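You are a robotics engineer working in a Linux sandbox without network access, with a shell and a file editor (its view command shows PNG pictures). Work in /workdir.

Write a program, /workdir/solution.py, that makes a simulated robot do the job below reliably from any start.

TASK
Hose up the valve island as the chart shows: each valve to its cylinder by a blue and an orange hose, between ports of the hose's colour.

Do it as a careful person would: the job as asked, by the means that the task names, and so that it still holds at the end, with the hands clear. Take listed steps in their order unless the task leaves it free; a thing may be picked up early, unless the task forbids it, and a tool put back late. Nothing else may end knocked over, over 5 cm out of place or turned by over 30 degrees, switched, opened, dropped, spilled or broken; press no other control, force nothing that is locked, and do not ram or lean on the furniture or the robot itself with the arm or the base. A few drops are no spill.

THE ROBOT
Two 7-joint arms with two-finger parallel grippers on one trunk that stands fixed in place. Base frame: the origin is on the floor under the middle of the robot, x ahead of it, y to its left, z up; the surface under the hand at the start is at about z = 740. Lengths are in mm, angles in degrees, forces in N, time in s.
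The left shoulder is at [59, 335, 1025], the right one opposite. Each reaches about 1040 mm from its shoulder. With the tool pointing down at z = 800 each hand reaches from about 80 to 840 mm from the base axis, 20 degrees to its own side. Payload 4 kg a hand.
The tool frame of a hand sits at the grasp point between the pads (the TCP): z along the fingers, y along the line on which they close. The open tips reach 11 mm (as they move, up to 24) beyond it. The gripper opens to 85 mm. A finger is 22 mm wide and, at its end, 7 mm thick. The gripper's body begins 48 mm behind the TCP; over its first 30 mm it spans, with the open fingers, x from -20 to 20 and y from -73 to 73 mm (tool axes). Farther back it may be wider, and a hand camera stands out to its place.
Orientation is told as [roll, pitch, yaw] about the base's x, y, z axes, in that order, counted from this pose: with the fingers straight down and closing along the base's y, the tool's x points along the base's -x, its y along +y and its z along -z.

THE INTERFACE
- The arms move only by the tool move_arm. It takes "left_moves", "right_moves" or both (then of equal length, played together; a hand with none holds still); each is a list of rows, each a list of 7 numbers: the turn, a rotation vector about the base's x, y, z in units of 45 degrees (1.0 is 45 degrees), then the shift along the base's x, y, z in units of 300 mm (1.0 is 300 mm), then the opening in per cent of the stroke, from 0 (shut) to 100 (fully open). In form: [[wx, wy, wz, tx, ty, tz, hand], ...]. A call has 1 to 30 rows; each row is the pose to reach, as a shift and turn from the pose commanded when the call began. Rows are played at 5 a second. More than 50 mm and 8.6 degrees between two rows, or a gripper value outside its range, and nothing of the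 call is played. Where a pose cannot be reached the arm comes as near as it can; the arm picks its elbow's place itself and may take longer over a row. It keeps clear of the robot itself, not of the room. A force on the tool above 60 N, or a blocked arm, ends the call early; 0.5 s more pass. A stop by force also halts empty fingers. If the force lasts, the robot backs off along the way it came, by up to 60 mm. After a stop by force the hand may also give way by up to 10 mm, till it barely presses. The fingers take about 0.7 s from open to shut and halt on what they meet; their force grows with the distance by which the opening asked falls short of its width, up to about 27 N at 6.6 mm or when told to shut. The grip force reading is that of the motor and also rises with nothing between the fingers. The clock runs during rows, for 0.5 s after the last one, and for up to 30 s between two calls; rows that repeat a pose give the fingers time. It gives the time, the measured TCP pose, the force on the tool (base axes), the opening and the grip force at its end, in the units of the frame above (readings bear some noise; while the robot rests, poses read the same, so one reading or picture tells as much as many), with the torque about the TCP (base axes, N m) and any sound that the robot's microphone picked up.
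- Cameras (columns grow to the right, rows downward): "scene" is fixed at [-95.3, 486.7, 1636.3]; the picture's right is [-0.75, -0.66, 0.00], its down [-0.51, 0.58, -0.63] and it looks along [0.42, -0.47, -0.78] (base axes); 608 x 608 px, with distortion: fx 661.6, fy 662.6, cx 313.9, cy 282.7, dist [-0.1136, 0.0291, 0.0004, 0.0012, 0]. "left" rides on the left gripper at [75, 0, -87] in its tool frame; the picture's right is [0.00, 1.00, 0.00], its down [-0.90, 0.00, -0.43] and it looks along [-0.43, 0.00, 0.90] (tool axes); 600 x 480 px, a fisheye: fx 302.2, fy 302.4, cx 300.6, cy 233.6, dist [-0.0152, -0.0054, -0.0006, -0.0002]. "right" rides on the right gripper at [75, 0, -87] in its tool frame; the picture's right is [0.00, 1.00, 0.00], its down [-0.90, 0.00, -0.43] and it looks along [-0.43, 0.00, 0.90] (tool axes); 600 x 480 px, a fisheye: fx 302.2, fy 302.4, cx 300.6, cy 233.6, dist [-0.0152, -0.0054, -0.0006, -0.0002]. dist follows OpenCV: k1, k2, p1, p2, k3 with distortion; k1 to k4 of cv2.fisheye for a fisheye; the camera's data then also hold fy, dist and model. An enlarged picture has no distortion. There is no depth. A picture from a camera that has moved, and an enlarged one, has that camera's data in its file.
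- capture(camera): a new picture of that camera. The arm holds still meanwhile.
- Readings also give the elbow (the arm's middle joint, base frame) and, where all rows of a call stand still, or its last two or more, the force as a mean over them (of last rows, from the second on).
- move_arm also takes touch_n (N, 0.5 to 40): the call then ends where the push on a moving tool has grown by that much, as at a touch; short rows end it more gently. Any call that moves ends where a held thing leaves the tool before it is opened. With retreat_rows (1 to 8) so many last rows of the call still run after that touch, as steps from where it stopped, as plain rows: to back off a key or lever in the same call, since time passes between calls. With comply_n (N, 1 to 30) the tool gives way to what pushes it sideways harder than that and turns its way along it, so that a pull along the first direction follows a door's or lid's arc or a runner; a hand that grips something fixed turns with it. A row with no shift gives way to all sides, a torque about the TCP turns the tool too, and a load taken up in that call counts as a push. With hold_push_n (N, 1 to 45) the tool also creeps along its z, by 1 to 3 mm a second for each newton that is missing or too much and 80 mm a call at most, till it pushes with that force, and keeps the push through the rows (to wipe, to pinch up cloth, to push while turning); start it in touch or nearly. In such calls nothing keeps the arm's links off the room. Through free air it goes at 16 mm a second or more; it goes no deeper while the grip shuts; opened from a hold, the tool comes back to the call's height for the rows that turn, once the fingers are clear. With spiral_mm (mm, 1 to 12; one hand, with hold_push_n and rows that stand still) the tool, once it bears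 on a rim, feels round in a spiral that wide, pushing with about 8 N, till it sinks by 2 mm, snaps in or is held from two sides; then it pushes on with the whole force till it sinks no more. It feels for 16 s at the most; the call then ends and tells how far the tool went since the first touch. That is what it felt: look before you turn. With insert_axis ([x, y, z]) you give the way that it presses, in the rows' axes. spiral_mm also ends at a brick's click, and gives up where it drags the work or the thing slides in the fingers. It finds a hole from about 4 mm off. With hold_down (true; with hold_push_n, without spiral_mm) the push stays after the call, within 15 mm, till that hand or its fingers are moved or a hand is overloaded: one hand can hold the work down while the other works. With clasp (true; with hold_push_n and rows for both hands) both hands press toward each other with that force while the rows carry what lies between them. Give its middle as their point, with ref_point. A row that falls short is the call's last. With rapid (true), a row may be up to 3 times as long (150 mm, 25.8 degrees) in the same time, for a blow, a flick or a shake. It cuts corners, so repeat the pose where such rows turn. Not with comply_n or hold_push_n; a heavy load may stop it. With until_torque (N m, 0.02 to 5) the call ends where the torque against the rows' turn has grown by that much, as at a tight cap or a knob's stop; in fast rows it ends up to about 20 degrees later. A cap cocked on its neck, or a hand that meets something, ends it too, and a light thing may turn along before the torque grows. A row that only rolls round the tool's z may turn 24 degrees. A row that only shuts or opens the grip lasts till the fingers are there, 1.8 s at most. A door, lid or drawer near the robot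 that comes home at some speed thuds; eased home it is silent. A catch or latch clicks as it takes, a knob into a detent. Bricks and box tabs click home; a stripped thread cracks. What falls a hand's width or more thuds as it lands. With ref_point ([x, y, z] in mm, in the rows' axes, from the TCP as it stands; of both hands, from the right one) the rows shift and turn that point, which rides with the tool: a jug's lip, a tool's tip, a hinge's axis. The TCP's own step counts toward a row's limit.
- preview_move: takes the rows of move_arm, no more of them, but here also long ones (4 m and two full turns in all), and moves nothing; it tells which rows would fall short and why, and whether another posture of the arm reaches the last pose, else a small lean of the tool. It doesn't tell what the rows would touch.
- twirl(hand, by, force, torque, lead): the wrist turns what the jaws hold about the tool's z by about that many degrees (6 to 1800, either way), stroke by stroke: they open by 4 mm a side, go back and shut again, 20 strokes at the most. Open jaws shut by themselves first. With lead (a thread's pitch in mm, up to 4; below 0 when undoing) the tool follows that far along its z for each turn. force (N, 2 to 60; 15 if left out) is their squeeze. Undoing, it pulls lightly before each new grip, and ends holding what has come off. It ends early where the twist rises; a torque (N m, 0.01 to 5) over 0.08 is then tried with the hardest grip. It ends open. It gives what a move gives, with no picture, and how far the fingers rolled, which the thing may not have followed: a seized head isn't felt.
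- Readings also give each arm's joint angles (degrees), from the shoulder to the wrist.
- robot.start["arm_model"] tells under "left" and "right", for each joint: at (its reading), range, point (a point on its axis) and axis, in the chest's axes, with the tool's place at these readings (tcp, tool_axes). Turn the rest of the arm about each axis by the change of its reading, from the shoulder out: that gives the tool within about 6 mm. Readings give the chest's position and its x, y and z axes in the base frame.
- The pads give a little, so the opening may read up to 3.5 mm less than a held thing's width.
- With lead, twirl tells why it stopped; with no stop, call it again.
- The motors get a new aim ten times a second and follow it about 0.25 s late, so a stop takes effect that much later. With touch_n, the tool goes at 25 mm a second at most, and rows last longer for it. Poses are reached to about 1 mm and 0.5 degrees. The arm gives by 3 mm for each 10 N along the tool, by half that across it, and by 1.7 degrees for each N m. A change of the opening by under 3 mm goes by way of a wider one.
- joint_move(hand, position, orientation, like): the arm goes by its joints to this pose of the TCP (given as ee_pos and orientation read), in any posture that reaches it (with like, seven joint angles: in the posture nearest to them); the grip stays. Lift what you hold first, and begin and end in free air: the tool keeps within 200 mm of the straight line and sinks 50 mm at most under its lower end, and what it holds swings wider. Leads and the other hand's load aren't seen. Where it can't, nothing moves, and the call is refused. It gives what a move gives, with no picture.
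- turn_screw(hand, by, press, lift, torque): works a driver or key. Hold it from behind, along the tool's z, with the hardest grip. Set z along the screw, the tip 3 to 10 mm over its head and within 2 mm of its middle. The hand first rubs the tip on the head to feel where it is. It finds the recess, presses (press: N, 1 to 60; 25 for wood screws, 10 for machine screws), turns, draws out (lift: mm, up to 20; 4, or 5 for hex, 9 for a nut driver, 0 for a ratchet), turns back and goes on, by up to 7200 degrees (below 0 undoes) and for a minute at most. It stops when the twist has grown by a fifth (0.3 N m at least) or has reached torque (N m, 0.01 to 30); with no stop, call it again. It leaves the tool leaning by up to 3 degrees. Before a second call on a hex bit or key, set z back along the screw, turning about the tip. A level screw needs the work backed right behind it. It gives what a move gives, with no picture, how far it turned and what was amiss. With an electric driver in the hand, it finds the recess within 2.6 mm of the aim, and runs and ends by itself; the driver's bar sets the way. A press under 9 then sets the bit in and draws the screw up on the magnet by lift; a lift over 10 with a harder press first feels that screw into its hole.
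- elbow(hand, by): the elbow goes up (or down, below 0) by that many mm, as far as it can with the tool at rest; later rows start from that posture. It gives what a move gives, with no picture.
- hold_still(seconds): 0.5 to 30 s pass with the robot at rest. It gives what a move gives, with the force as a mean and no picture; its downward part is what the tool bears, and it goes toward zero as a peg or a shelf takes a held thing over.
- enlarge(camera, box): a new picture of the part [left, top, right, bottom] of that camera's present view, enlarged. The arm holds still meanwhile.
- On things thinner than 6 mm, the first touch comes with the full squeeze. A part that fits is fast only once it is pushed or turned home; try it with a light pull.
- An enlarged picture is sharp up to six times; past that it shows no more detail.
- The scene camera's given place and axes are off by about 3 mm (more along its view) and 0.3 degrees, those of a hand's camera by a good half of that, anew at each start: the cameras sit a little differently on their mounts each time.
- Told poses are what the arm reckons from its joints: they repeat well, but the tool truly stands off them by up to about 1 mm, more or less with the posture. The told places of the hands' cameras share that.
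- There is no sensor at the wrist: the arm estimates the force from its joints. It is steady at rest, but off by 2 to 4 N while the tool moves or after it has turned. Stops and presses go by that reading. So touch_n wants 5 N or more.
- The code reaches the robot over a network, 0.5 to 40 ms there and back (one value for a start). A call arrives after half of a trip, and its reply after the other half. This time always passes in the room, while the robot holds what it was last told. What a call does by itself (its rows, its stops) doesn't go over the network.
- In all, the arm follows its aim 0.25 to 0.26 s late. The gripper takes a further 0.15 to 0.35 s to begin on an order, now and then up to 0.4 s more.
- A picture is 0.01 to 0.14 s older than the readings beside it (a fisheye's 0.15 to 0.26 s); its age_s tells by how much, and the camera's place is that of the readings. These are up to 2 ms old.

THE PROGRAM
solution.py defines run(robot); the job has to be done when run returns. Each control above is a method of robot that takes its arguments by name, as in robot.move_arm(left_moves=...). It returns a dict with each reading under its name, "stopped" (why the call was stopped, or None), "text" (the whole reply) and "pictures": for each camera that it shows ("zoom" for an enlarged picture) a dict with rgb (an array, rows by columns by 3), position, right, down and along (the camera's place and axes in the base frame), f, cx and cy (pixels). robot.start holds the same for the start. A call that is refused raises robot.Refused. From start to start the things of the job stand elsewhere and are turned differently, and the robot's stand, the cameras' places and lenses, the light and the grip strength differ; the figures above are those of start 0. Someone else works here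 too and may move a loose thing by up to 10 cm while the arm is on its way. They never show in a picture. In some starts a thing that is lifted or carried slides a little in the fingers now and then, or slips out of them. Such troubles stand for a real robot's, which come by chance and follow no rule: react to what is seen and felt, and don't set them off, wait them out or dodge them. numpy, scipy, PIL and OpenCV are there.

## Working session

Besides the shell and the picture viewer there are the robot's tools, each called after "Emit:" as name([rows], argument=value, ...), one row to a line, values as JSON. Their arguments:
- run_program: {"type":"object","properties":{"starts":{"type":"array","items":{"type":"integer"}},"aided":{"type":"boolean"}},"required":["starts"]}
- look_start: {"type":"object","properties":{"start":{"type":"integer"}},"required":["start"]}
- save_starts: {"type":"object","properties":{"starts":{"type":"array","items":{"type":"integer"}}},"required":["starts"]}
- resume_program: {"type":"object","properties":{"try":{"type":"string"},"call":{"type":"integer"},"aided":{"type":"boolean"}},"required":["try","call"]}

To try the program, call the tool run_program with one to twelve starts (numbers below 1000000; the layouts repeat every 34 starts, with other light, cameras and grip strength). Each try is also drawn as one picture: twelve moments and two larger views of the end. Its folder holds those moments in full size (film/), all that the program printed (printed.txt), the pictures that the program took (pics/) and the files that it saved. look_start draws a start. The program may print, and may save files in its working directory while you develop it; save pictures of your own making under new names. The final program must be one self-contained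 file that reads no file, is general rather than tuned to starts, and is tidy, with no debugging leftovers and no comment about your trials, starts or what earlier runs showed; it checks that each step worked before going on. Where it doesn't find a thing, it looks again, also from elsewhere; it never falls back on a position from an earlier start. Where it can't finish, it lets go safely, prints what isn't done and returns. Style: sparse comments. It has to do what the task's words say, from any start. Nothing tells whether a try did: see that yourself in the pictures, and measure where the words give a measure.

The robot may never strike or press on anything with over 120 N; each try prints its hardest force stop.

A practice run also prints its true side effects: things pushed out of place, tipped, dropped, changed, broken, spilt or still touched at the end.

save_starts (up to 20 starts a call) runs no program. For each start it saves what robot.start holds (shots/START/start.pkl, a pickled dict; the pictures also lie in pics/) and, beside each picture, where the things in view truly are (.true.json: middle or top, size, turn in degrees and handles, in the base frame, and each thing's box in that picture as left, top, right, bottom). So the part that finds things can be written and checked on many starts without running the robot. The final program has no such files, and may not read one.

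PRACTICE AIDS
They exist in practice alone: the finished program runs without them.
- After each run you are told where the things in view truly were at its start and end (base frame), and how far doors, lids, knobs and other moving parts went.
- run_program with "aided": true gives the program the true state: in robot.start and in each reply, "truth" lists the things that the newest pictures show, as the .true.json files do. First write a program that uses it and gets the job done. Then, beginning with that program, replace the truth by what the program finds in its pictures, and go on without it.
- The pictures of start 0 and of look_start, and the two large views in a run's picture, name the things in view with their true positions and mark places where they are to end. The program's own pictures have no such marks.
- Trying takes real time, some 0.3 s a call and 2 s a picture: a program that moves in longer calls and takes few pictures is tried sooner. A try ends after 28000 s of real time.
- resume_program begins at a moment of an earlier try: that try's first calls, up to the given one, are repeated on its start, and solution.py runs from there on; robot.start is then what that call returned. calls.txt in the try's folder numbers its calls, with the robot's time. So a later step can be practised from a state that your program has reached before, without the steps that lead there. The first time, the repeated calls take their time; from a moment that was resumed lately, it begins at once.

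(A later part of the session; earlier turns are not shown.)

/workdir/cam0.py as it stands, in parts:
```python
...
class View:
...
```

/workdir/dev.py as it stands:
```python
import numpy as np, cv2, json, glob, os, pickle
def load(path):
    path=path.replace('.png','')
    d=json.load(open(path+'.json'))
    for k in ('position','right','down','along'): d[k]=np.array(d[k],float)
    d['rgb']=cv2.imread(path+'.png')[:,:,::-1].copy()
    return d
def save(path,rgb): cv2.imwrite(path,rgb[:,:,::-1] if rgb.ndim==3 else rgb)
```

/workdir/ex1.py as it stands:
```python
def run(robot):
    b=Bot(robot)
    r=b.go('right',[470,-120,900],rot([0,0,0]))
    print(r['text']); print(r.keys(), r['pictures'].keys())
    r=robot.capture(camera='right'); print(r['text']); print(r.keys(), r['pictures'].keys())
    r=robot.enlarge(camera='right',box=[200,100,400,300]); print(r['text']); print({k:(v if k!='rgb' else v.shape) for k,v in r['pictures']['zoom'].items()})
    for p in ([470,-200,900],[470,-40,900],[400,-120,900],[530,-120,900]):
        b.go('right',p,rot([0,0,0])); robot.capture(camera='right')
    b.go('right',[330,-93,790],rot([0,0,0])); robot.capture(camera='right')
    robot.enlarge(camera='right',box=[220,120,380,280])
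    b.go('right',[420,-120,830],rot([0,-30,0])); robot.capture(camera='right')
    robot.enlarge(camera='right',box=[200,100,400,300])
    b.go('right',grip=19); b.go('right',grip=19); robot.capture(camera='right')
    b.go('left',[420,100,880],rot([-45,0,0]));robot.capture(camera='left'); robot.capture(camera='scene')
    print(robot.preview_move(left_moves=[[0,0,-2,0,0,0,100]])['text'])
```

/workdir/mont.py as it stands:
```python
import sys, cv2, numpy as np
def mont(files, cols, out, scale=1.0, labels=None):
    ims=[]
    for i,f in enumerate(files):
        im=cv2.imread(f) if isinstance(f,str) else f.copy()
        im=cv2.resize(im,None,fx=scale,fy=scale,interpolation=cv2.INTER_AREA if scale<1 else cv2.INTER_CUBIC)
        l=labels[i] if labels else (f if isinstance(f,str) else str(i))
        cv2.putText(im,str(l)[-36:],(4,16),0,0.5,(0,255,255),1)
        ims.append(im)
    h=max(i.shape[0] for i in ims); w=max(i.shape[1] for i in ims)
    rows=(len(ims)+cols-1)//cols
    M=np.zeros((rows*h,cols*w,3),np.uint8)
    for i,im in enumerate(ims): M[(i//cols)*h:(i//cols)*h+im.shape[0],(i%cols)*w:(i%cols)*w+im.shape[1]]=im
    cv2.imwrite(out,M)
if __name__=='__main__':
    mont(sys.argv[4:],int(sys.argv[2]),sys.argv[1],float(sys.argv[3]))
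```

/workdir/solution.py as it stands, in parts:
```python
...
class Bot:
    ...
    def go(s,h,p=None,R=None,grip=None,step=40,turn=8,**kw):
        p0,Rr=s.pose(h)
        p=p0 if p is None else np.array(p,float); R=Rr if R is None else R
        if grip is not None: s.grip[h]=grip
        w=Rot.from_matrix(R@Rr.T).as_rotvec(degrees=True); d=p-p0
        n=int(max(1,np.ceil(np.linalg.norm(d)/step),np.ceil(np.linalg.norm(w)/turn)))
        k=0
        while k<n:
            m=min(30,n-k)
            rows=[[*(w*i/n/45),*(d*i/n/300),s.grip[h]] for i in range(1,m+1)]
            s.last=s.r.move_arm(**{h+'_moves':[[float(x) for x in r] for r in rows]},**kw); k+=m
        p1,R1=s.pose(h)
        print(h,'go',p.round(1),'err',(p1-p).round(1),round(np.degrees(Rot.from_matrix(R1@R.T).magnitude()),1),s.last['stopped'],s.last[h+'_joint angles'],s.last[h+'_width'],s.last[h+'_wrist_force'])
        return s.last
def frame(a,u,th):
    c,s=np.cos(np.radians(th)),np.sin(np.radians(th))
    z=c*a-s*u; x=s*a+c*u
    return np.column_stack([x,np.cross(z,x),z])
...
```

Emit:
run_program(starts=[0])

```text
start 0: the program ran to its end; ended at 44 s after 48 calls; force stops 0; side effects: none; picture: runs/004_start0/film.png
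truly, at the start (base frame, mm): blue air hose middle [251.0, 132.0, 743.0]; blue hose plug middle [258.0, -52.0, 747.0], turned 4.0 degrees; blue hose plug middle [232.0, 316.0, 747.0], turned 4.0 degrees; blue air hose middle [325.0, 200.0, 743.0]; blue hose plug middle [322.0, 19.0, 747.0], turned 14.0 degrees; blue hose plug middle [323.0, 383.0, 747.0], turned 6.0 degrees; blue air hose middle [330.0, 168.0, 744.0]; blue hose plug middle [369.0, -9.0, 747.0], turned 2.0 degrees; blue hose plug middle [275.0, 341.0, 747.0], turned 2.0 degrees; orange air hose middle [313.0, -437.0, 743.0]; orange hose plug middle [271.0, -257.0, 747.0], turned 11.0 degrees; orange hose plug middle [344.0, -619.0, 747.0], turned 11.0 degrees; orange air hose middle [361.0, -269.0, 744.0]; orange hose plug middle [307.0, -93.0, 747.0], turned 9.0 degrees; orange hose plug middle [415.0, -446.0, 747.0], turned 17.0 degrees; orange air hose middle [355.0, -346.0, 743.0]
truly, at the end (base frame, mm): blue air hose middle [251.0, 132.0, 743.0]; blue hose plug middle [258.0, -52.0, 747.0], turned 4.0 degrees; blue hose plug middle [232.0, 316.0, 747.0], turned 4.0 degrees; blue air hose middle [325.0, 200.0, 743.0]; blue hose plug middle [322.0, 19.0, 747.0], turned 14.0 degrees; blue hose plug middle [323.0, 383.0, 747.0], turned 6.0 degrees; blue air hose middle [330.0, 168.0, 744.0]; blue hose plug middle [369.0, -9.0, 747.0], turned 2.0 degrees; blue hose plug middle [275.0, 341.0, 747.0], turned 2.0 degrees; orange air hose middle [313.0, -437.0, 743.0]; orange hose plug middle [271.0, -257.0, 747.0], turned 11.0 degrees; orange hose plug middle [344.0, -619.0, 747.0], turned 11.0 degrees; orange air hose middle [465.0, -261.0, 814.0]; orange hose plug middle [470.0, -138.0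, 797.0], turned 60.0 degrees; orange hose plug middle [414.0, -416.0, 749.0], turned -6.0 degrees; orange air hose middle [355.0, -346.0, 743.0]
tation: [0.0, 44.9, -80.7]
right_wrist_force: [1.5, 1.9, 0.7]
right_mean force: [1.37, 1.74, 0.53]
right_ft_torque: [-0.47, 0.42, 0.14]
right_width: 15.6
right_grip_force: 26.7
right_joint angles: [-33.8, 65.0, -48.7, 135.8, -22.3, 1.8, 125.0]
right_elbow: [371.0, -547.0, 1207.1]
right joints allow a turn about the tool's z of: [360.0, -160.0]
chest position: [0.2, 0.1, 1024.9]
chest axes: [[1.0, 0.0, 0.0], [0.0, 1.0, 0.0], [0.0, 0.0, 1.0]]
right go [ 309.8 -110.4  805.7] err [-0.5 -0.4  0.6] 0.3 None [-35.3, 57.1, -51.8, 136.2, -24.0, 7.7, 121.3] 15.2 [1.4, 1.1, 0.9]
right go [ 314.4 -140.   855.7] err [ 0.8 -0.1 -1. ] 0.6 None [72.2, 43.1, 16.3, 103.8, 18.8, 70.1, 29.9] 15.2 [-3.5, 0.0, 1.0]
right go [ 448.3 -138.   860. ] err [-0.1  0.6  0.6] 0.3 None [60.9, 30.0, 16.1, 141.7, 130.1, 32.8, 2.8] 15.2 [-2.1, -0.6, 0.2]
right go [ 448.7 -138.   828.3] err [-0.2 -0.1  1.1] 0.2 None [56.3, 36.8, 10.8, 142.9, 137.0, 40.0, -6.1] 15.2 [-2.6, -0.7, 0.2]
right go [ 448.7 -138.   828.3] err [ 0.2  0.  -0.2] 0.2 None [56.2, 37.1, 10.7, 142.8, 137.1, 40.2, -6.2] 15.2 [-2.5, 0.8, -0.2]
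time_s: 37.7
left_ee_pos: [479.9, 299.9, 999.9]
left_orientation: [-0.1, 0.0, 0.1]
left_wrist_force: [1.6, 0.7, 1.2]
left_mean force: [0.54, 0.7, 1.18]
left_ft_torque: [-0.09, 0.24, -0.05]
left_width: 85.1
left_grip_force: 0.0
left_joint angles: [-26.2, 23.4, -43.0, 92.8, 16.7, 70.4, 159.8]
left_elbow: [203.0, 408.1, 1412.9]
right_ee_pos: [450.8, -138.1, 812.6]
right_orientation: [0.5, -47.1, 0.1]
right_wrist_force: [0.2, 0.8, 1.5]
right_mean force: [-1.64, -0.6, 9.01]
right_ft_torque: [-0.04, 0.29, -0.13]
right_width: 13.6
right_grip_force: 26.2
right_joint angles: [54.3, 42.3, 7.3, 143.9, 139.2, 47.9, -10.9]
right_elbow: [229.9, -102.8, 1335.1]
right joints allow a turn about the tool's z of: [210.0, -220.0]
the right tool went since the first touch: [1.8, -0.2, -13.5]
chest position: [0.2, 0.1, 1024.9]
chest axes: [[1.0, 0.0, 0.0], [0.0, 1.0, 0.0], [0.0, 0.0, 1.0]]
heard: snap
stopped in row 5 (right hand): it sank and bears again, or is held from two sides; the commanded pose is now the measured one
right go [ 450.8 -138.1  812.6] err [ 0.  -0.1 -0.1] 0.0 None [54.3, 42.3, 7.3, 143.9, 139.2, 47.9, -10.9] 29.7 [-1.7, -0.5, 1.3]
right go [ 450.8 -138.2  812.5] err [0.  0.1 0.1] 0.0 None [54.3, 42.3, 7.3, 143.9, 139.2, 47.9, -10.9] 29.7 [-1.9, 0.0, 1.2]
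right go [ 392.2 -138.9  867.1] err [ 34.7   0.  -31.1] 0.1 None [13.0, 58.0, -61.0, 145.0, 114.2, 90.7, 21.4] 29.7 [-0.6, 0.9, 1.5]
```

```bash
cd /workdir; grep " go " runs/004_start0/printed.txt | head -9; cd runs/004_start0/pics; ls *.png | tr '\n' ' '; python3 ../../../mont.py /workdir/tmp/a.png 4 0.75 $(ls *.png | grep -v ^000 | sed -n '2p;3p;5p;7p;10p;11p;14p;16p;17p;18p;19p;20p')
```

```text
left go [ 480.  300. 1000.] err [-0.2 -0.4 -0.1] 0.2 None [-26.3, 23.4, -43.1, 92.8, 16.5, 70.3, 159.9] 85.1 [1.7, 1.1, 0.9]
right go [ 350. -200.  950.] err [-0.4 -0.4 -0.3] 0.1 None [-2.8, 10.4, -30.6, 116.2, 6.3, 54.9, 67.8] 34.0 [-0.6, 0.7, 1.1]
right go [ 309.8 -110.4  825.7] err [ 0.  -0.4  0.1] 0.5 None [-36.0, 53.0, -53.0, 136.1, -27.1, 11.0, 122.0] 34.0 [0.9, 0.4, 2.1]
right go [ 309.8 -110.4  825.7] err [ 0.1 -0.   0.4] 0.3 None [-36.4, 53.5, -53.4, 136.3, -27.3, 10.7, 122.0] 34.0 [1.4, 2.1, 1.7]
right go [ 309.8 -110.4  775.7] err [-0.6  0.3 -0.9] 0.3 None [-34.1, 63.4, -49.4, 136.0, -23.4, 2.9, 124.4] 34.0 [1.0, 1.2, 1.4]
right go [ 309.8 -110.4  775.7] err [1.2 0.5 0.3] 0.3 None [-33.9, 63.0, -49.4, 135.9, -23.5, 3.0, 124.2] 34.0 [0.3, 0.3, 1.5]
right go [ 309.8 -110.4  765.7] err [-0.2 -0.4  0. ] 0.3 None [-34.3, 65.5, -49.0, 136.1, -22.2, 1.1, 125.2] 34.0 [1.1, 2.9, 2.3]
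right go [ 309.8 -110.4  765.7] err [-0.4 -0.1  0. ] 0.3 None [-33.8, 65.0, -48.6, 135.8, -22.3, 1.7, 125.0] 34.0 [2.2, 0.5, 0.5]
right go [ 309.2 -110.3  765.8] err [0.3 0.  0.1] 0.1 None [-33.8, 65.0, -48.7, 135.8, -22.3, 1.8, 125.0] 15.6 [1.4, 1.4, 0.6]
000_left.png 000_right.png 000_scene.png 007_right.png 014_right.png 015_zoom.png 019_right.png 020_zoom.png 024_right.png 025_zoom.png 026_scene.png 029_right.png 030_zoom.png 031_zoom.png 035_right.png 036_zoom.png 037_zoom.png 042_right.png 043_zoom.png 047_right.png 048_zoom.png 054_right.png 055_zoom.png 
```

View /workdir/tmp/a.png

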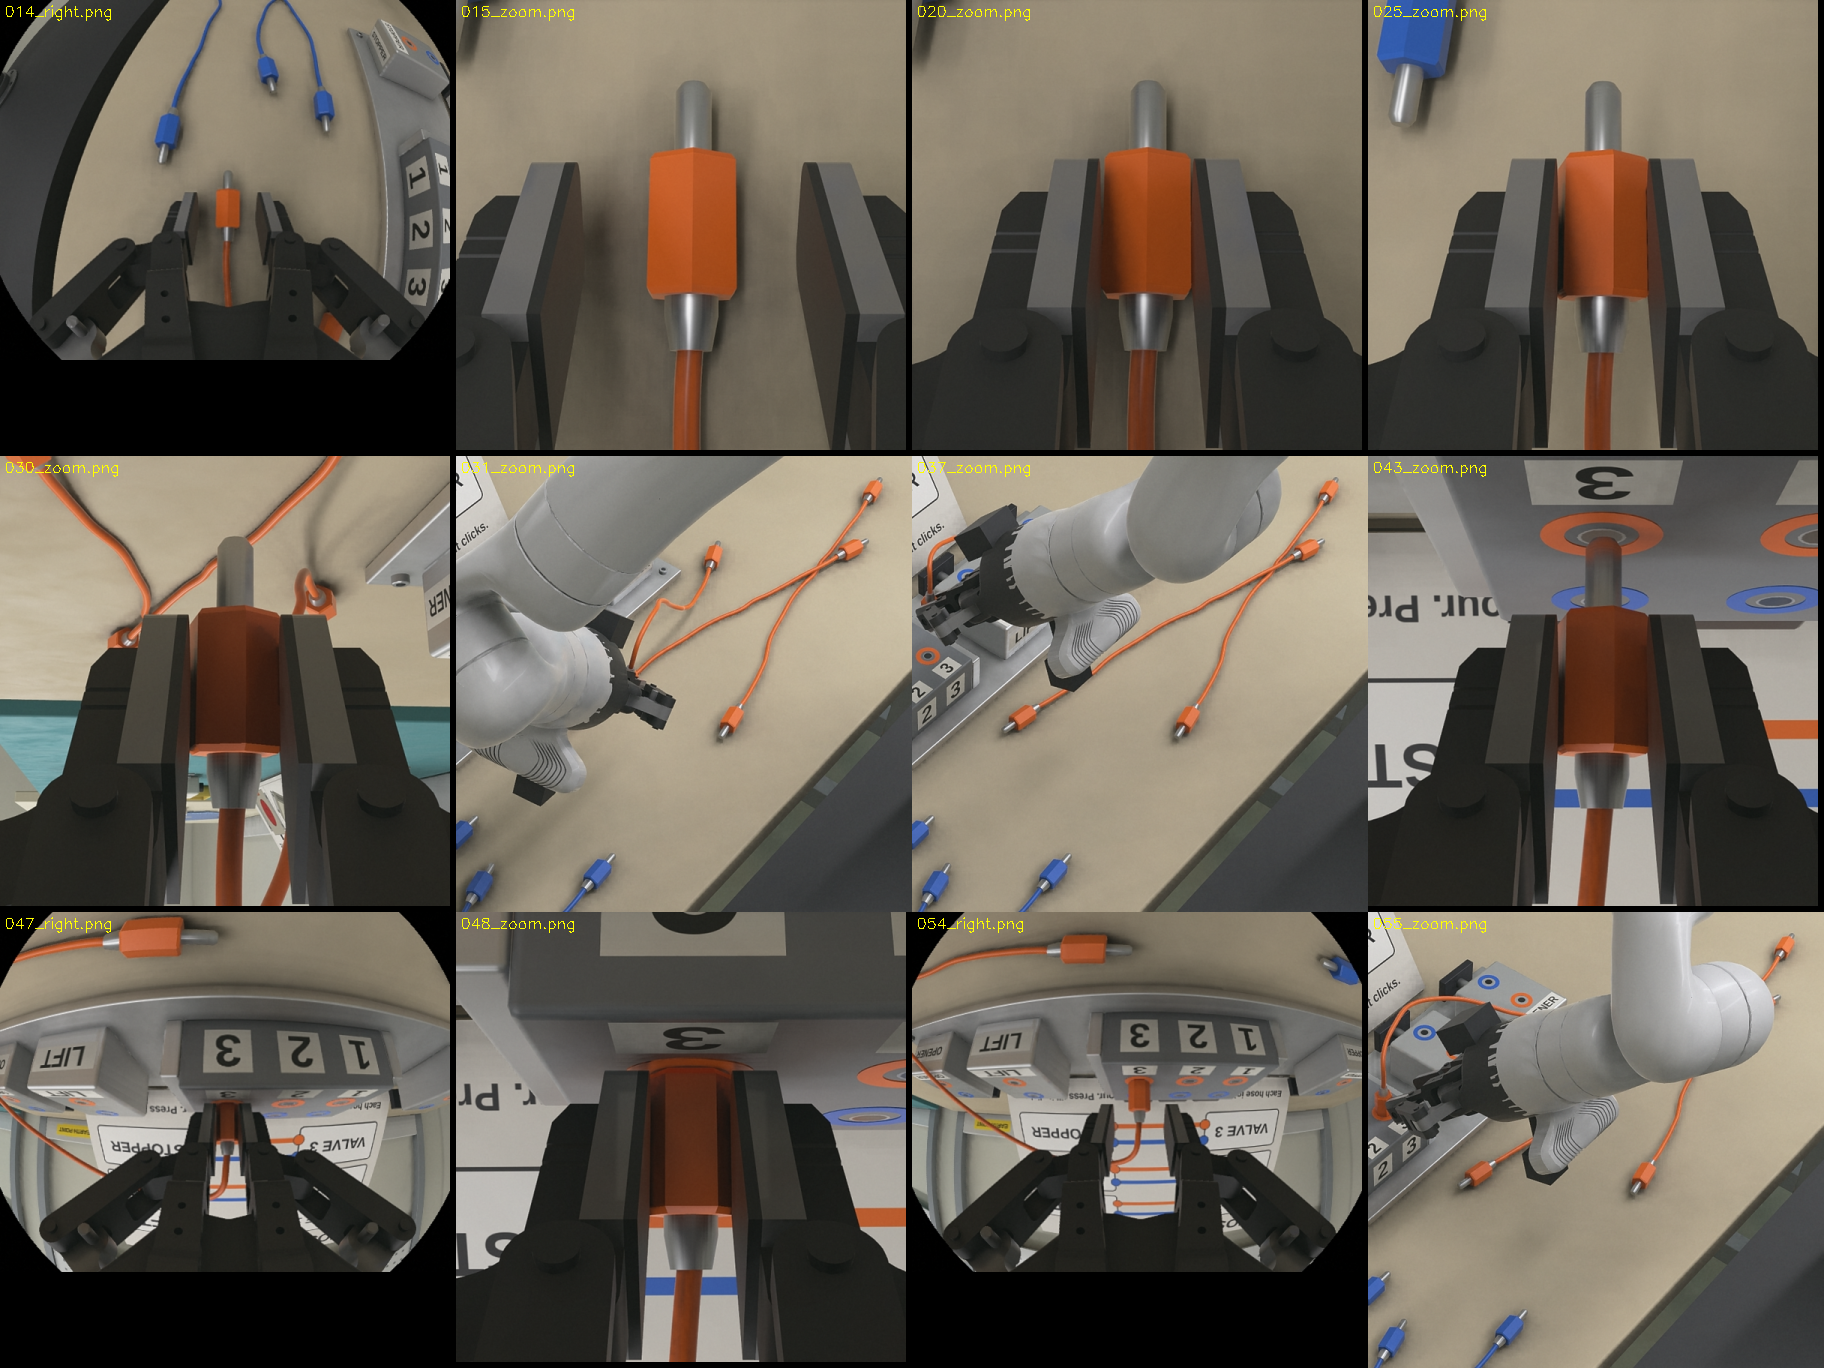

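```bash
cd /workdir; cat > t2.py <<'E'
from dev import *; from cam0 import *
np.set_printoptions(precision=2,suppress=True,linewidth=200)
rows=[];cams=[]
from scipy.spatial.transform import Rotation as Rot
for s in range(34):
  d=pickle.load(open(f'shots/{s}/start.pkl','rb'))
  for c in ('left','right'):
    v=View(load(f'shots/{s}/pics/000_{c}'))
    R=Rot.from_euler('xyz',d[c+'_orientation'],degrees=True).as_matrix()@np.diag([-1,1,-1.])
    cams.append([*(R.T@(v.o-d[c+'_ee_pos'])),*v.f,*v.c,*(R.T@v.A[2])])
    im=cv2.GaussianBlur(v.rgb.astype(np.float32),(0,0),0.7)+6
    L=np.log(im); rg=L[...,0]-L[...,1]; bg=L[...,2]-L[...,1]
    for t in json.load(open(f'shots/{s}/pics/000_{c}.true.json'))['things']:
        if 'plug' in t['name'] and 'box' in t:
            u=v.px(t['centre']).round().astype(int); b=t['box']
            if 20<u[0]<580 and 10<u[1]<260 and b[2]-b[0]>22:
                w=(slice(max(0,u[1]-20),u[1]+20),slice(u[0]-20,u[0]+20))
                rows.append([t['name'][0]=='o',rg[u[1],u[0]],bg[u[1],u[0]],im[u[1],u[0],1],np.median(rg[w]),np.median(bg[w]),np.median(im[w][...,1])])
r=np.array(rows)
for k in (0,1): print(k,(r[:,0]==k).sum(),np.percentile(r[r[:,0]==k][:,1:],[0,5,50,95,100],axis=0),sep='\n')
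cams=np.array(cams); print(cams.mean(0),cams.std(0))
E
python3 t2.py
```

```text
0
285
[[ -0.6    0.02   6.44  -0.    -0.27   7.77]
 [ -0.57   0.42  77.02   0.02  -0.22 121.63]
 [ -0.47   0.53 104.08   0.06  -0.18 157.33]
 [ -0.28   0.6  134.95   0.12  -0.12 201.46]
 [  0.03   0.62 190.46   0.19  -0.05 260.34]]
1
144
[[  0.42  -0.92  71.67   0.    -0.28 113.19]
 [  0.54  -0.85  82.16   0.04  -0.22 127.3 ]
 [  0.66  -0.67 114.13   0.08  -0.19 164.14]
 [  0.74  -0.47 145.61   0.13  -0.14 207.55]
 [  0.76  -0.36 171.77   0.19  -0.13 240.24]]
[ 75.07  -0.23 -87.64 302.2  302.4  300.6  233.6   -0.43   0.     0.9 ] [0.79 0.84 0.52 0.   0.   0.   0.   0.   0.   0.  ]
```

```bash
cd /workdir; mkdir -p src; cat > src/a_base.py <<'E'
"""Hoses up a valve island by its chart.

Both hand cameras are calibrated on the ports. Each plug is then taken off the table with a slanted
hand, stood upright, pressed into its port until it snaps and tried with a light pull.
"""
import itertools

import cv2
import numpy as np
from scipy import ndimage
from scipy.optimize import least_squares
from scipy.spatial import cKDTree
from scipy.spatial.transform import Rotation

HANDS = ("left", "right")
SIDE = {"left": 1, "right": -1}
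UP = np.array([0.0, 0.0, 1.0])
DOWN_POSE = np.diag([-1.0, 1.0, -1.0])
TABLE = 740.0

# Sizes of the parts, in mm.
BODY, STEM, COLLAR = 23.0, 13.0, 7.5
FLATS, CORNERS = 14.0, 16.2
HOSE_RADIUS = 2.3
BLOCK_HEIGHT, PLATE_HEIGHT = 48.0, 8.0
RING_INNER, RING_OUTER, ROW_GAP = 6.0, 10.3, 40.0


class GiveUp(Exception):
    pass


def unit(v):
    v = np.asarray(v, float)
    return v / (np.linalg.norm(v, axis=-1, keepdims=True) + 1e-12)


def norm(v):
    return np.linalg.norm(v, axis=-1)


def turn(axis, degrees):
    return Rotation.from_rotvec(unit(axis) * np.radians(degrees)).as_matrix()


def heading(degrees):
    return np.array([np.cos(np.radians(degrees)), np.sin(np.radians(degrees)), 0.0])


def bearing(v):
    return np.degrees(np.arctan2(v[1], v[0]))


def wrap(degrees):
    return (degrees + 180.0) % 360.0 - 180.0


def level(v):
    return np.array([v[0], v[1], 0.0])


def attitude(yaw, pitch=0.0):
    """The tool pointing down, its fingers swung ahead by pitch, then turned by yaw."""
    return turn(UP, yaw) @ turn([0, 1, 0], -pitch) @ DOWN_POSE


def between(a, b):
    return Rotation.from_matrix(b @ a.T).as_rotvec(degrees=True)


def subdivide(poses, step, swing):
    """Poses along a path, at most step mm and swing degrees apart, without the first."""
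    out = []
    for (p0, r0), (p1, r1) in zip(poses, poses[1:]):
        w = between(r0, r1)
        n = int(max(1, np.ceil(norm(p1 - p0) / step), np.ceil(norm(w) / swing)))
        parts = np.arange(1, n + 1)[:, None] / n
        turns = Rotation.from_rotvec(parts * w, degrees=True).as_matrix()
        out += [(p0 + (p1 - p0) * t, r @ r0) for t, r in zip(parts, turns)]
    return out


class View:
    """A picture with its camera model; fix is the camera's correction in the tool frame."""

    def __init__(self, picture, tool=None, fix=None):
        self.picture, self.tool = picture, tool
        self.rgb = picture["rgb"]
        u, _, vt = np.linalg.svd(np.array([picture[k] for k in ("right", "down", "along")], float))
        self.axes, self.origin = u @ vt, np.array(picture["position"], float)
        if fix is not None:
            self.origin = self.origin + tool[1] @ fix[:3]
            self.axes = self.axes @ Rotation.from_rotvec(tool[1] @ fix[3:], degrees=True).as_matrix().T
        self.focal = np.array([picture["f"], picture.get("fy", picture["f"])], float)
        self.centre = np.array([picture["cx"], picture["cy"]], float)
        self.fisheye = picture.get("model") == "fisheye"
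        self.dist = np.array(picture.get("dist", np.zeros(5)), float)
        self._tints = None

    def _spread(self, t):
        t2, k = t * t, self.dist
        return 1 + t2 * (k[0] + t2 * (k[1] + t2 * (k[2] + t2 * k[3])))

    def pixel(self, points):
        q = (np.asarray(points, float) - self.origin) @ self.axes.T
        if self.fisheye:
            r = norm(q[..., :2]) + 1e-9
            t = np.minimum(np.arctan2(r, q[..., 2]), 1.5)
            return q[..., :2] * (t * self._spread(t) / r)[..., None] * self.focal + self.centre
        x = q[..., :2] / np.maximum(q[..., 2:], 1e-3)
        k1, k2, p1, p2, k3 = self.dist
        a, b = x[..., 0], x[..., 1]
        r2 = np.minimum(a * a + b * b, 2.0)
        g = 1 + r2 * (k1 + r2 * (k2 + r2 * k3))
        x = np.stack([a * g + 2 * p1 * a * b + p2 * (r2 + 2 * a * a),
                      b * g + p1 * (r2 + 2 * b * b) + 2 * p2 * a * b], -1)
        return x * self.focal + self.centre

    def ray(self, pixels):
        x = (np.asarray(pixels, float) - self.centre) / self.focal
        if self.fisheye:
            d = norm(x) + 1e-9
            t = d
            for _ in range(6):
                t = d / self._spread(t)
            return np.concatenate([x * (np.sin(t) / d)[..., None], np.cos(t)[..., None]], -1) @ self.axes
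        if self.dist.any():
            x = cv2.undistortPoints(x.reshape(-1, 1, 2), np.eye(3), self.dist).reshape(x.shape)
        return unit(np.concatenate([x, np.ones(x.shape[:-1] + (1,))], -1)) @ self.axes

    def on_level(self, pixels, z):
        d = self.ray(pixels)
        return self.origin + d * (z - self.origin[2]) / np.minimum(d[..., 2:], -1e-3)

    def sample(self, image, points):
        uv = self.pixel(points).astype(np.float32)
        grid = uv if uv.ndim == 3 else uv.reshape(-1, 1, 2)
        out = cv2.remap(image, grid[..., 0], grid[..., 1], cv2.INTER_LINEAR)
        return out.reshape(uv.shape[:-1] + image.shape[2:])

    def shows(self, points, margin=4):
        uv = self.pixel(points)
        size = np.array(self.rgb.shape[1::-1])
        inside = ((uv > margin) & (uv < size - margin)).all(-1)
        return inside & (norm((uv - self.centre) / self.focal) < 1.05)

    def tint(self, colour):
        """Per pixel, about 1 on a thing of that colour and 0 off it."""
        if self._tints is None:
            r, g, b = cv2.split(np.log(cv2.GaussianBlur(self.rgb.astype(np.float32), (0, 0), 0.6) + 10))
            self._tints = {"orange": np.clip((r - g - 0.14) / 0.4, 0, 1),
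                           "blue": np.clip(np.minimum((b - r + 0.05) / 0.8, (b - g + 0.02) / 0.36), 0, 1)}
        return self._tints[colour]


class Rig:
    """The robot, moved by absolute poses."""

    def __init__(self, robot):
        self.robot, self.now = robot, dict(robot.start)
        self.opening = {h: min(85.0, robot.start[h + "_width"]) for h in HANDS}
        self.fix = dict.fromkeys(HANDS)

    def call(self, name, **arguments):
        reply = getattr(self.robot, name)(**arguments)
        self.now.update({k: v for k, v in reply.items() if k.startswith(HANDS)})
        return reply

    def pose(self, hand):
        angles = Rotation.from_euler("xyz", self.now[hand + "_orientation"], degrees=True)
        return np.array(self.now[hand + "_ee_pos"], float), angles.as_matrix() @ DOWN_POSE

    def joints(self, hand):
        return np.array(self.now[hand + "_joint angles"], float)

    def width(self, hand):
        return self.now[hand + "_width"]

    def rows(self, hand, poses):
        p0, r0 = self.pose(hand)
        grip = float(np.clip(self.opening[hand] / 0.85, 0, 100))
        return [[*(between(r0, r) / 45).tolist(), *((p - p0) / 300).tolist(), grip] for p, r in poses]

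    def move(self, hand, poses, step=40.0, swing=7.5, **options):
        """Follows the poses; gives None on arrival, else the reason why not."""
        todo = subdivide([self.pose(hand)] + list(poses), step, swing)
        while todo:
            part, todo = todo[:22], todo[22:]
            rows = self.rows(hand, part + ([] if todo else part[-1:] * 2))
            reply = self.call("move_arm", **{hand + "_moves": rows}, **options)
            if reply["stopped"]:
                return reply["stopped"]
            p, r = self.pose(hand)
            if norm(p - part[-1][0]) > 4 or norm(between(r, part[-1][1])) > 3:
                return "fell short"
            if todo:
                todo = subdivide([(p, r), todo[0]], step + 4, swing + 0.9) + todo[1:]
        return None

    def settle(self, hand, pose, within=0.5):
        for _ in range(3):
            if norm(self.pose(hand)[0] - pose[0]) <= within or self.move(hand, [pose]):
                break

    def grip(self, hand, opening):
        self.opening[hand] = opening
        return self.call("move_arm", **{hand + "_moves": self.rows(hand, [self.pose(hand)] * 3)})

    def look(self, camera, box=None):
        if box is None:
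            picture = self.robot.capture(camera=camera)["pictures"][camera]
        else:
            picture = self.robot.enlarge(camera=camera, box=[int(round(v)) for v in box])["pictures"]["zoom"]
        if camera in HANDS:
            return View(picture, self.pose(camera), self.fix[camera])
        return View(picture)
E
cat > src/z_rec.py <<'E'

import pickle as _pk, time as _tm
class _Rec:
    def __init__(s, robot):
        s._r = robot; s.Refused = robot.Refused; s.start = robot.start; s.log = [("start", {}, s._pack(robot.start))]; s.t = 0
    def _pack(s, d):
        d = dict(d)
        d['pictures'] = {c: dict(p, rgb=cv2.imencode('.png', p['rgb'])[1]) for c, p in d.get('pictures', {}).items()}
        return d
    def __getattr__(s, name):
        def f(**kw):
            try: r = getattr(s._r, name)(**kw)
            except s.Refused as e:
                s.log.append((name, kw, str(e))); print('   REFUSED', name, str(e)[:200]); raise
            s.log.append((name, kw, s._pack(r))); s.t = r.get('time_s', s.t); _state[0] = len(s.log) - 1; _state[1] = s.t
            return r
        return f
_state = [0, 0]
def dbg(*a):
    np.set_printoptions(precision=1, suppress=True, linewidth=220)
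    print('[%d %.0fs]' % tuple(_state), *[round(float(x), 2) if isinstance(x, (float, np.floating)) else x for x in a])
_run = run
def run(robot):
    r = _Rec(robot)
    try: _run(r)
    finally:
        if not getattr(robot, 'replay', False): _pk.dump(r.log, open('log.pkl', 'wb'))
E
cat > ex3.py <<'E'

def run(robot):
    rig=Rig(robot)
    def go(h,p,R):
        e=rig.move(h,[(np.array(p,float),R)]); dbg(h,p,e,rig.joints(h))
    go('left',[380,330,1080],attitude(0)); go('right',[380,-330,1080],attitude(0))
    rig.look('left'); rig.look('right'); rig.look('scene')
    go('left',[380,450,1080],attitude(0)); go('right',[430,-100,1090],attitude(0,5)); rig.look('right')
    rig.look('right',[420,20,570,140])
    x=min(t['centre'][0] for t in robot.start['truth'] if 'plug' in t['name']) if 'truth' in robot.start else 250
E
cat src/a_base.py ex3.py src/z_rec.py > solution.py
cat >> dev.py <<'E'
def loadlog(run):
    f=glob.glob(f'runs/{run}*/**/log.pkl',recursive=True)[0]
    L=pickle.load(open(f,'rb'))
    for n,kw,r in L:
        if isinstance(r,dict):
            for p in r['pictures'].values(): p['rgb']=cv2.imdecode(p['rgb'],1)
    return L
E
```

```text
(no output)
```

Emit:
run_program(starts=[26,32,22])

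```text
start 26: the program ran to its end; ended at 10 s after 9 calls; force stops 0; side effects: none; picture: runs/005_start26/film.png
truly, at the start (base frame, mm): blue air hose middle [290.0, 151.0, 744.0]; blue hose plug middle [249.0, -29.0, 747.0], turned -11.0 degrees; blue hose plug middle [318.0, 333.0, 747.0], turned -10.0 degrees; blue air hose middle [290.0, 91.0, 743.0]; blue hose plug middle [280.0, -90.0, 747.0], turned -5.0 degrees; blue hose plug middle [279.0, 273.0, 747.0], turned -7.0 degrees; blue air hose middle [370.0, 57.0, 743.0]; blue hose plug middle [337.0, -125.0, 747.0], turned -9.0 degrees; blue hose plug middle [392.0, 240.0, 747.0], turned -9.0 degrees; orange air hose middle [245.0, -337.0, 743.0]; orange hose plug middle [238.0, -153.0, 747.0], turned 1.0 degrees; orange hose plug middle [241.0, -522.0, 747.0], turned 1.0 degrees; orange air hose middle [371.0, -306.0, 743.0]; orange hose plug middle [381.0, -122.0, 747.0], turned -6.0 degrees; orange hose plug middle [372.0, -490.0, 747.0], turned 10.0 degrees; orange air hose middle [345.0, -424.0, 743.0]
truly, at the end (base frame, mm): blue air hose middle [290.0, 151.0, 744.0]; blue hose plug middle [249.0, -29.0, 747.0], turned -11.0 degrees; blue hose plug middle [318.0, 333.0, 747.0], turned -10.0 degrees; blue air hose middle [290.0, 91.0, 743.0]; blue hose plug middle [280.0, -90.0, 747.0], turned -5.0 degrees; blue hose plug middle [279.0, 273.0, 747.0], turned -7.0 degrees; blue air hose middle [370.0, 57.0, 743.0]; blue hose plug middle [337.0, -125.0, 747.0], turned -9.0 degrees; blue hose plug middle [392.0, 240.0, 747.0], turned -9.0 degrees; orange air hose middle [245.0, -337.0, 743.0]; orange hose plug middle [238.0, -153.0, 747.0], turned 1.0 degrees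; orange hose plug middle [241.0, -522.0, 747.0], turned 1.0 degrees; orange air hose middle [371.0, -306.0, 743.0]; orange hose plug middle [381.0, -122.0, 747.0], turned -6.0 degrees; orange hose plug middle [372.0, -490.0, 747.0], turned 10.0 degrees; orange air hose middle [345.0, -424.0, 743.0]
[1 4s] left [380, 330, 1080] None [-54.6   5.3 -58.8  97.5   4.7  79.8 175. ]
[2 5s] right [380, -330, 1080] None [-67.9  26.1 -97.3  97.3  26.   86.6 148.2]
[6 8s] left [380, 450, 1080] None [-82.6  22.1 -85.6  94.1  22.2  84.5 175. ]
[7 10s] right [430, -100, 1090] None [-10.2  28.  -71.6  81.4  30.9  86.6 120.3]

start 32: the program ran to its end; ended at 9 s after 9 calls; force stops 0; side effects: none; picture: runs/005_start32/film.png
truly, at the start (base frame, mm): blue air hose middle [452.0, 257.0, 743.0]; blue hose plug middle [443.0, 72.0, 747.0], turned -1.0 degrees; blue hose plug middle [450.0, 441.0, 747.0], turned -1.0 degrees; blue air hose middle [531.0, 237.0, 743.0]; blue hose plug middle [523.0, 52.0, 747.0], turned -1.0 degrees; blue hose plug middle [528.0, 421.0, 747.0], turned -1.0 degrees; blue air hose middle [635.0, 300.0, 743.0]; blue hose plug middle [572.0, 127.0, 747.0], turned -18.0 degrees; blue hose plug middle [687.0, 477.0, 747.0], turned -18.0 degrees; orange air hose middle [467.0, -193.0, 743.0]; orange hose plug middle [457.0, -9.0, 747.0], turned 1.0 degrees; orange hose plug middle [466.0, -378.0, 747.0], turned 1.0 degrees; orange air hose middle [505.0, -280.0, 744.0]; orange hose plug middle [479.0, -97.0, 747.0], turned 2.0 degrees; orange hose plug middle [530.0, -463.0, 747.0], turned 7.0 degrees; orange air hose middle [524.0, -264.0, 743.0]
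truly, at the end (base frame, mm): blue air hose middle [452.0, 257.0, 743.0]; blue hose plug middle [443.0, 72.0, 747.0], turned -1.0 degrees; blue hose plug middle [450.0, 441.0, 747.0], turned -1.0 degrees; blue air hose middle [531.0, 237.0, 743.0]; blue hose plug middle [523.0, 52.0, 747.0], turned -1.0 degrees; blue hose plug middle [528.0, 421.0, 747.0], turned -1.0 degrees; blue air hose middle [635.0, 300.0, 743.0]; blue hose plug middle [572.0, 127.0, 747.0], turned -18.0 degrees; blue hose plug middle [687.0, 477.0, 747.0], turned -18.0 degrees; orange air hose middle [467.0, -193.0, 743.0]; orange hose plug middle [457.0, -9.0, 747.0], turned 1.0 degrees; orange hose plug middle [466.0, -378.0, 747.0], turned 1.0 degrees; orange air hose middle [505.0, -280.0, 744.0]; orange hose plug middle [479.0, -97.0, 747.0], turned 2.0 degrees; orange hose plug middle [530.0, -463.0, 747.0], turned 7.0 degrees; orange air hose middle [524.0, -264.0, 743.0]
[1 2s] left [380, 330, 1080] None [-69.8  15.2 -85.6  97.3  15.3  81.7 162. ]
[2 5s] right [380, -330, 1080] None [-56.2   5.5 -60.5  97.4   4.9  79.9 175. ]
[6 7s] left [380, 450, 1080] None [-80.9  33.3 -98.4  94.1  32.9  91.  162. ]
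[7 9s] right [430, -100, 1090] None [ -5.3  22.8 -58.7  81.3  23.5  83.5 127.1]

start 22: the program ran to its end; ended at 9 s after 9 calls; force stops 0; side effects: none; picture: runs/005_start22/film.png
truly, at the start (base frame, mm): blue air hose middle [400.0, 31.0, 743.0]; blue hose plug middle [381.0, -152.0, 747.0], turned -4.0 degrees; blue hose plug middle [408.0, 216.0, 747.0], turned -4.0 degrees; blue air hose middle [455.0, 42.0, 743.0]; blue hose plug middle [440.0, -142.0, 747.0], turned -3.0 degrees; blue hose plug middle [459.0, 226.0, 747.0], turned -3.0 degrees; blue air hose middle [541.0, 20.0, 743.0]; blue hose plug middle [515.0, -162.0, 747.0], turned -6.0 degrees; blue hose plug middle [556.0, 204.0, 747.0], turned -6.0 degrees; orange air hose middle [388.0, -441.0, 743.0]; orange hose plug middle [390.0, -257.0, 747.0], turned -2.0 degrees; orange hose plug middle [375.0, -625.0, 747.0], turned -2.0 degrees; orange air hose middle [480.0, -454.0, 743.0]; orange hose plug middle [479.0, -269.0, 747.0], turned -1.0 degrees; orange hose plug middle [470.0, -638.0, 747.0], turned -1.0 degrees; orange air hose middle [542.0, -419.0, 743.0]
truly, at the end (base frame, mm): blue air hose middle [400.0, 31.0, 743.0]; blue hose plug middle [381.0, -152.0, 747.0], turned -4.0 degrees; blue hose plug middle [408.0, 216.0, 747.0], turned -4.0 degrees; blue air hose middle [455.0, 42.0, 743.0]; blue hose plug middle [440.0, -142.0, 747.0], turned -3.0 degrees; blue hose plug middle [459.0, 226.0, 747.0], turned -3.0 degrees; blue air hose middle [541.0, 20.0, 743.0]; blue hose plug middle [515.0, -162.0, 747.0], turned -6.0 degrees; blue hose plug middle [556.0, 204.0, 747.0], turned -6.0 degrees; orange air hose middle [388.0, -441.0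, 743.0]; orange hose plug middle [390.0, -257.0, 747.0], turned -2.0 degrees; orange hose plug middle [375.0, -625.0, 747.0], turned -2.0 degrees; orange air hose middle [480.0, -454.0, 743.0]; orange hose plug middle [479.0, -269.0, 747.0], turned -1.0 degrees; orange hose plug middle [470.0, -638.0, 747.0], turned -1.0 degrees; orange air hose middle [542.0, -419.0, 743.0]
[1 4s] left [380, 330, 1080] None [-55.2   5.5 -59.5  97.4   4.7  79.8 175.1]
[2 5s] right [380, -330, 1080] None [ -64.9   32.5 -102.7   97.3   31.6   90.6  140.3]
[6 7s] left [380, 450, 1080] None [-82.9  22.1 -85.9  94.1  22.1  84.6 175.2]
[7 9s] right [430, -100, 1090] None [-11.7  30.6 -76.6  81.2  34.   88.4 117.6]
```

```bash
cd /workdir; cat > src/b_kin.py <<'E'


class Arm:
    """Joint model of one arm; all methods take many postures at once."""

    def __init__(self, model, reading):
        axes = np.array(reading["chest axes"], float).T
        chest = np.array(reading["chest position"], float)
        self.zero = np.array(model["at"], float)
        self.low, self.high = np.array(model["range"], float).T
        self.points = np.array(model["point"]) @ axes.T + chest
        self.axes = unit(np.array(model["axis"]) @ axes.T)
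        self.tcp = axes @ model["tcp"] + chest
        self.tool = axes @ np.array(model["tool_axes"]).T
        self.cross = np.array([np.cross(np.eye(3), a) for a in self.axes])

    def forward(self, q):
        angle = np.radians(q - self.zero)
        r, t = np.tile(np.eye(3), (len(q), 1, 1)), np.zeros((len(q), 3))
        points, axes = [], []
        for i, k in enumerate(self.cross):
            a = angle[:, i, None, None]
            points.append(r @ self.points[i] + t)
            axes.append(r @ self.axes[i])
            r = r @ (np.eye(3) + np.sin(a) * k + (1 - np.cos(a)) * (k @ k))
            t = points[-1] - r @ self.points[i]
        return r @ self.tcp + t, r @ self.tool, np.stack(points, 1), np.stack(axes, 1)

    def approach(self, q, p, r, rounds=2):
        """Least joint motion toward the poses; gives the postures and how far they fall short."""
        for _ in range(rounds + 1):
            at, tool, points, axes = self.forward(q)
            error = np.hstack([(p - at) / 300, Rotation.from_matrix(r @ tool.transpose(0, 2, 1)).as_rotvec()])
            if _ == rounds:
                return q, 300 * norm(error)
            jacobian = np.concatenate([np.cross(axes, at[:, None] - points) / 300, axes], -1)
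            free = np.ones(q.shape + (1,))
            for _ in range(2):
                j = jacobian * free
                step = j @ np.linalg.solve(j.transpose(0, 2, 1) @ j + 1e-3 * np.eye(6), error[..., None])
                step = np.degrees(step[..., 0])
                free[((q >= self.high) & (step > 0)) | ((q <= self.low) & (step < 0))] = 0
            step *= np.minimum(1, 25 / (np.abs(step).max(1, keepdims=True) + 1e-9))
            q = np.clip(q + step, self.low, self.high)
E
cat > t3.py <<'E'
from dev import *
exec(open('src/a_base.py').read()+open('src/b_kin.py').read())
np.set_printoptions(precision=1,suppress=True,linewidth=200)
import re,ast
d=pickle.load(open('shots/0/start.pkl','rb'))
def sim(arm,q,p1,R1):
    p,R,_,_=arm.forward(q[None])
    q=q[None]
    for pp,RR in subdivide([(p[0],R[0]),(p1,R1)],20,4): q,e=arm.approach(q,pp[None],RR[None])
    return q[0],e[0]
arm=Arm(d['arm_model']['right'],d)
Q=[d['right_joint angles']]+[ast.literal_eval(re.findall(r'\[[^\]]*,[^\]]*\]',l)[0]) for l in open('runs/004_start0/printed.txt') if l.startswith('right go')]
Q=np.array(Q)
for a,b in zip(Q,Q[1:]):
    if np.abs(a-b).max()<5: continue
    p,R,_,_=arm.forward(b[None]); q,e=sim(arm,a,p[0],R[0]); print(a,'->',b,'sim',q,round(e,1))
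for s in (26,32,22):
    L=loadlog(f'005_start{s}')
    for h in HANDS:
        arm=Arm(L[0][2]['arm_model'][h],L[0][2])
        Q=np.array([r[h+'_joint angles'] for n,k,r in L if h+'_joint angles' in r])
        for a,b in zip(Q,Q[1:]):
            if np.abs(a-b).max()<5: continue
            p,R,_,_=arm.forward(b[None]); q,e=sim(arm,a,p[0],R[0]); print(h[0],a,'->',b,'sim',q,round(e,1))
print({k:v for k,v in L[-1][2]['pictures']['zoom'].items() if k!='rgb'},L[-1][2]['pictures']['zoom']['rgb'].shape, L[-2][2]['pictures']['right']['along'])
E
python3 t3.py
```

```text
[ -9.   17.6 -45.1  84.6  12.5  82.9 143.7] -> [ -2.8  10.4 -30.6 116.2   6.3  54.9  67.8] sim [ -3.   10.4 -30.9 116.2   6.4  54.9  67.7] 0.0
[ -2.8  10.4 -30.6 116.2   6.3  54.9  67.8] -> [-36.   53.  -53.  136.1 -27.1  11.  122. ] sim [-35.9  52.9 -52.8 136.1 -28.2  11.1 123.1] 0.0
[-36.4  53.5 -53.4 136.3 -27.3  10.7 122. ] -> [-34.1  63.4 -49.4 136.  -23.4   2.9 124.4] sim [-34.1  63.4 -49.3 136.  -24.5   2.9 125.5] 0.0
[-33.8  65.  -48.7 135.8 -22.3   1.8 125. ] -> [-35.3  57.1 -51.8 136.2 -24.    7.7 121.3] sim [-35.2  57.  -51.7 136.2 -24.9   7.8 122.2] 0.0
[-35.3  57.1 -51.8 136.2 -24.    7.7 121.3] -> [ 72.2  43.1  16.3 103.8  18.8  70.1  29.9] sim [ 75.   43.6  20.6 103.9  16.5  69.3  32.6] 0.0
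[ 72.2  43.1  16.3 103.8  18.8  70.1  29.9] -> [ 60.9  30.   16.1 141.7 130.1  32.8   2.8] sim [ 64.7  30.5  21.2 141.8 133.2  30.8  -0.6] 0.0
[ 60.9  30.   16.1 141.7 130.1  32.8   2.8] -> [ 56.3  36.8  10.8 142.9 137.   40.   -6.1] sim [ 56.8  36.8  11.4 142.9 137.4  39.7  -6.5] 0.0
[ 56.2  37.1  10.7 142.8 137.1  40.2  -6.2] -> [ 54.3  42.3   7.3 143.9 139.2  47.9 -10.9] sim [ 55.2  42.3   8.6 143.9 139.9  47.3 -11.8] 0.0
[ 54.3  42.3   7.3 143.9 139.2  47.9 -10.9] -> [ 13.   58.  -61.  145.  114.2  90.7  21.4] sim [ 44.8  37.3 -11.5 145.  123.9  53.5   3. ] 4.4Traceback (most recent call last):
  File "/workdir/t3.py", line 18, in <module>
    L=loadlog(f'005_start{s}')
  File "/workdir/dev.py", line 10, in loadlog
    f=glob.glob(f'runs/{run}*/**/log.pkl',recursive=True)[0]
      ~~~~~~~~~~~~~~~~~~~~~~~~~~~~~~~~~~~~~~~~~~~~~~~~~~~^^^
IndexError: list index out of range
```

```bash
cd /workdir; ls -laR runs/005_start26 | grep -v "png\|json"; find /workdir -name "log*"; cat runs/005_start26/printed.txt | tail -3
```

```text
runs/005_start26:
total 792
drwxr-xr-x 4 agent agent   4096 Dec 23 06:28 .
drwxr-xr-x 7 agent agent   4096 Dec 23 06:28 ..
-rw-r--r-- 1 agent agent    148 Jan  1  1970 calls.txt
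drwxr-xr-x 2 agent agent   4096 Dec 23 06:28 film
drwxr-xr-x 2 agent agent   4096 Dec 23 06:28 pics
-rw-r--r-- 1 agent agent    317 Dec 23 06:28 printed.txt
-rw-r--r-- 1 agent agent   9919 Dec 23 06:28 solution.py

runs/005_start26/film:
total 1952
drwxr-xr-x 2 agent agent   4096 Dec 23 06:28 .
drwxr-xr-x 4 agent agent   4096 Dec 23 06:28 ..

runs/005_start26/pics:
total 3028
drwxr-xr-x 2 agent agent   4096 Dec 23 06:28 .
drwxr-xr-x 4 agent agent   4096 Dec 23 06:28 ..
[2 5s] right [380, -330, 1080] None [-67.9  26.1 -97.3  97.3  26.   86.6 148.2]
[6 8s] left [380, 450, 1080] None [-82.6  22.1 -85.6  94.1  22.2  84.5 175. ]
[7 10s] right [430, -100, 1090] None [-10.2  28.  -71.6  81.4  30.9  86.6 120.3]
```

```bash
cd /workdir; cat > src/z_rec.py <<'E'

import json as _js
class _Rec:
    def __init__(s, robot):
        s._r = robot; s.Refused = robot.Refused; s.start = robot.start; s.log = [("start", {}, s._pack(robot.start))]; s.t = 0
    def _pack(s, d):
        d = dict(d)
        d['pictures'] = {c: {k: v for k, v in p.items() if k != 'rgb'} for c, p in d.get('pictures', {}).items()}
        if 'time_s' in d: d['text'] = '\n'.join(l for l in d['text'].split('\n') if not l.startswith(('left_', 'right_', 'chest', 'time_s')))
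        return d
    def __getattr__(s, name):
        def f(**kw):
            try: r = getattr(s._r, name)(**kw)
            except s.Refused as e:
                s.log.append((name, kw, str(e))); print('   REFUSED', name, str(e)[:200]); raise
            s.log.append((name, {k: (len(v) if k.endswith('moves') else v) for k, v in kw.items()}, s._pack(r))); s.t = r.get('time_s', s.t); _state[0] = len(s.log) - 1; _state[1] = s.t
            return r
        return f
_state = [0, 0]
def dbg(*a):
    np.set_printoptions(precision=1, suppress=True, linewidth=220)
    print('[%d %.0fs]' % tuple(_state), *[round(float(x), 2) if isinstance(x, (float, np.floating)) else x for x in a])
_run = run
def run(robot):
    r = _Rec(robot)
    try: _run(r)
    finally:
        if not hasattr(type(robot), 'replay'): _js.dump(r.log, open('log.json', 'w'), default=lambda o: o.tolist())
E
cat > ex3.py <<'E'

def run(robot):
    rig=Rig(robot)
    def go(h,p,R,via=()):
        p=np.array(p,float)
        e=rig.move(h,[(p,v) for v in via]+[(p,R)]); dbg(h,p,e,rig.joints(h))
    go('left',[380,330,1080],attitude(90)); go('right',[380,-330,1080],attitude(-90))
    go('left',[380,250,1040],attitude(180,-10)); go('right',[380,-450,1040],attitude(-180,-10))
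    rig.look('left'); rig.look('right')
    go('left',[380,450,1080],attitude(180)); go('right',[420,-130,1060],attitude(180,-35)); rig.look('right')
    rig.look('right',[420,20,570,140])
    go('right',[480,-130,1040],attitude(180,-60)); rig.look('right'); rig.look('right',[150,0,450,240])
    rig.look('scene')
E
cat src/a_base.py ex3.py src/z_rec.py > solution.py
python3 - <<'E'
s=open('dev.py').read()
s=s[:s.index('def loadlog')]+'''def loadlog(run,pics=True):
    d=sorted(glob.glob(f'runs/{run}'))[0]
    L=json.load(open(d+'/log.json'))
    files=sorted((f for f in glob.glob(d+'/pics/*.png') if not os.path.basename(f).startswith('000')),key=lambda f:int(os.path.basename(f).split('_')[0]))
    k=0
    for i,(n,kw,r) in enumerate(L):
        if isinstance(r,dict):
            for c,p in r['pictures'].items():
                if i==0: f=d+f'/pics/000_{c}.png'
                else: f=files[k]; k+=1
                assert f.endswith(c+'.png'),(f,c)
                p['file']=f
                if pics: p['rgb']=cv2.imread(f)[:,:,::-1].copy()
    return L
'''
open('dev.py','w').write(s)
E
```

```text
(no output)
```

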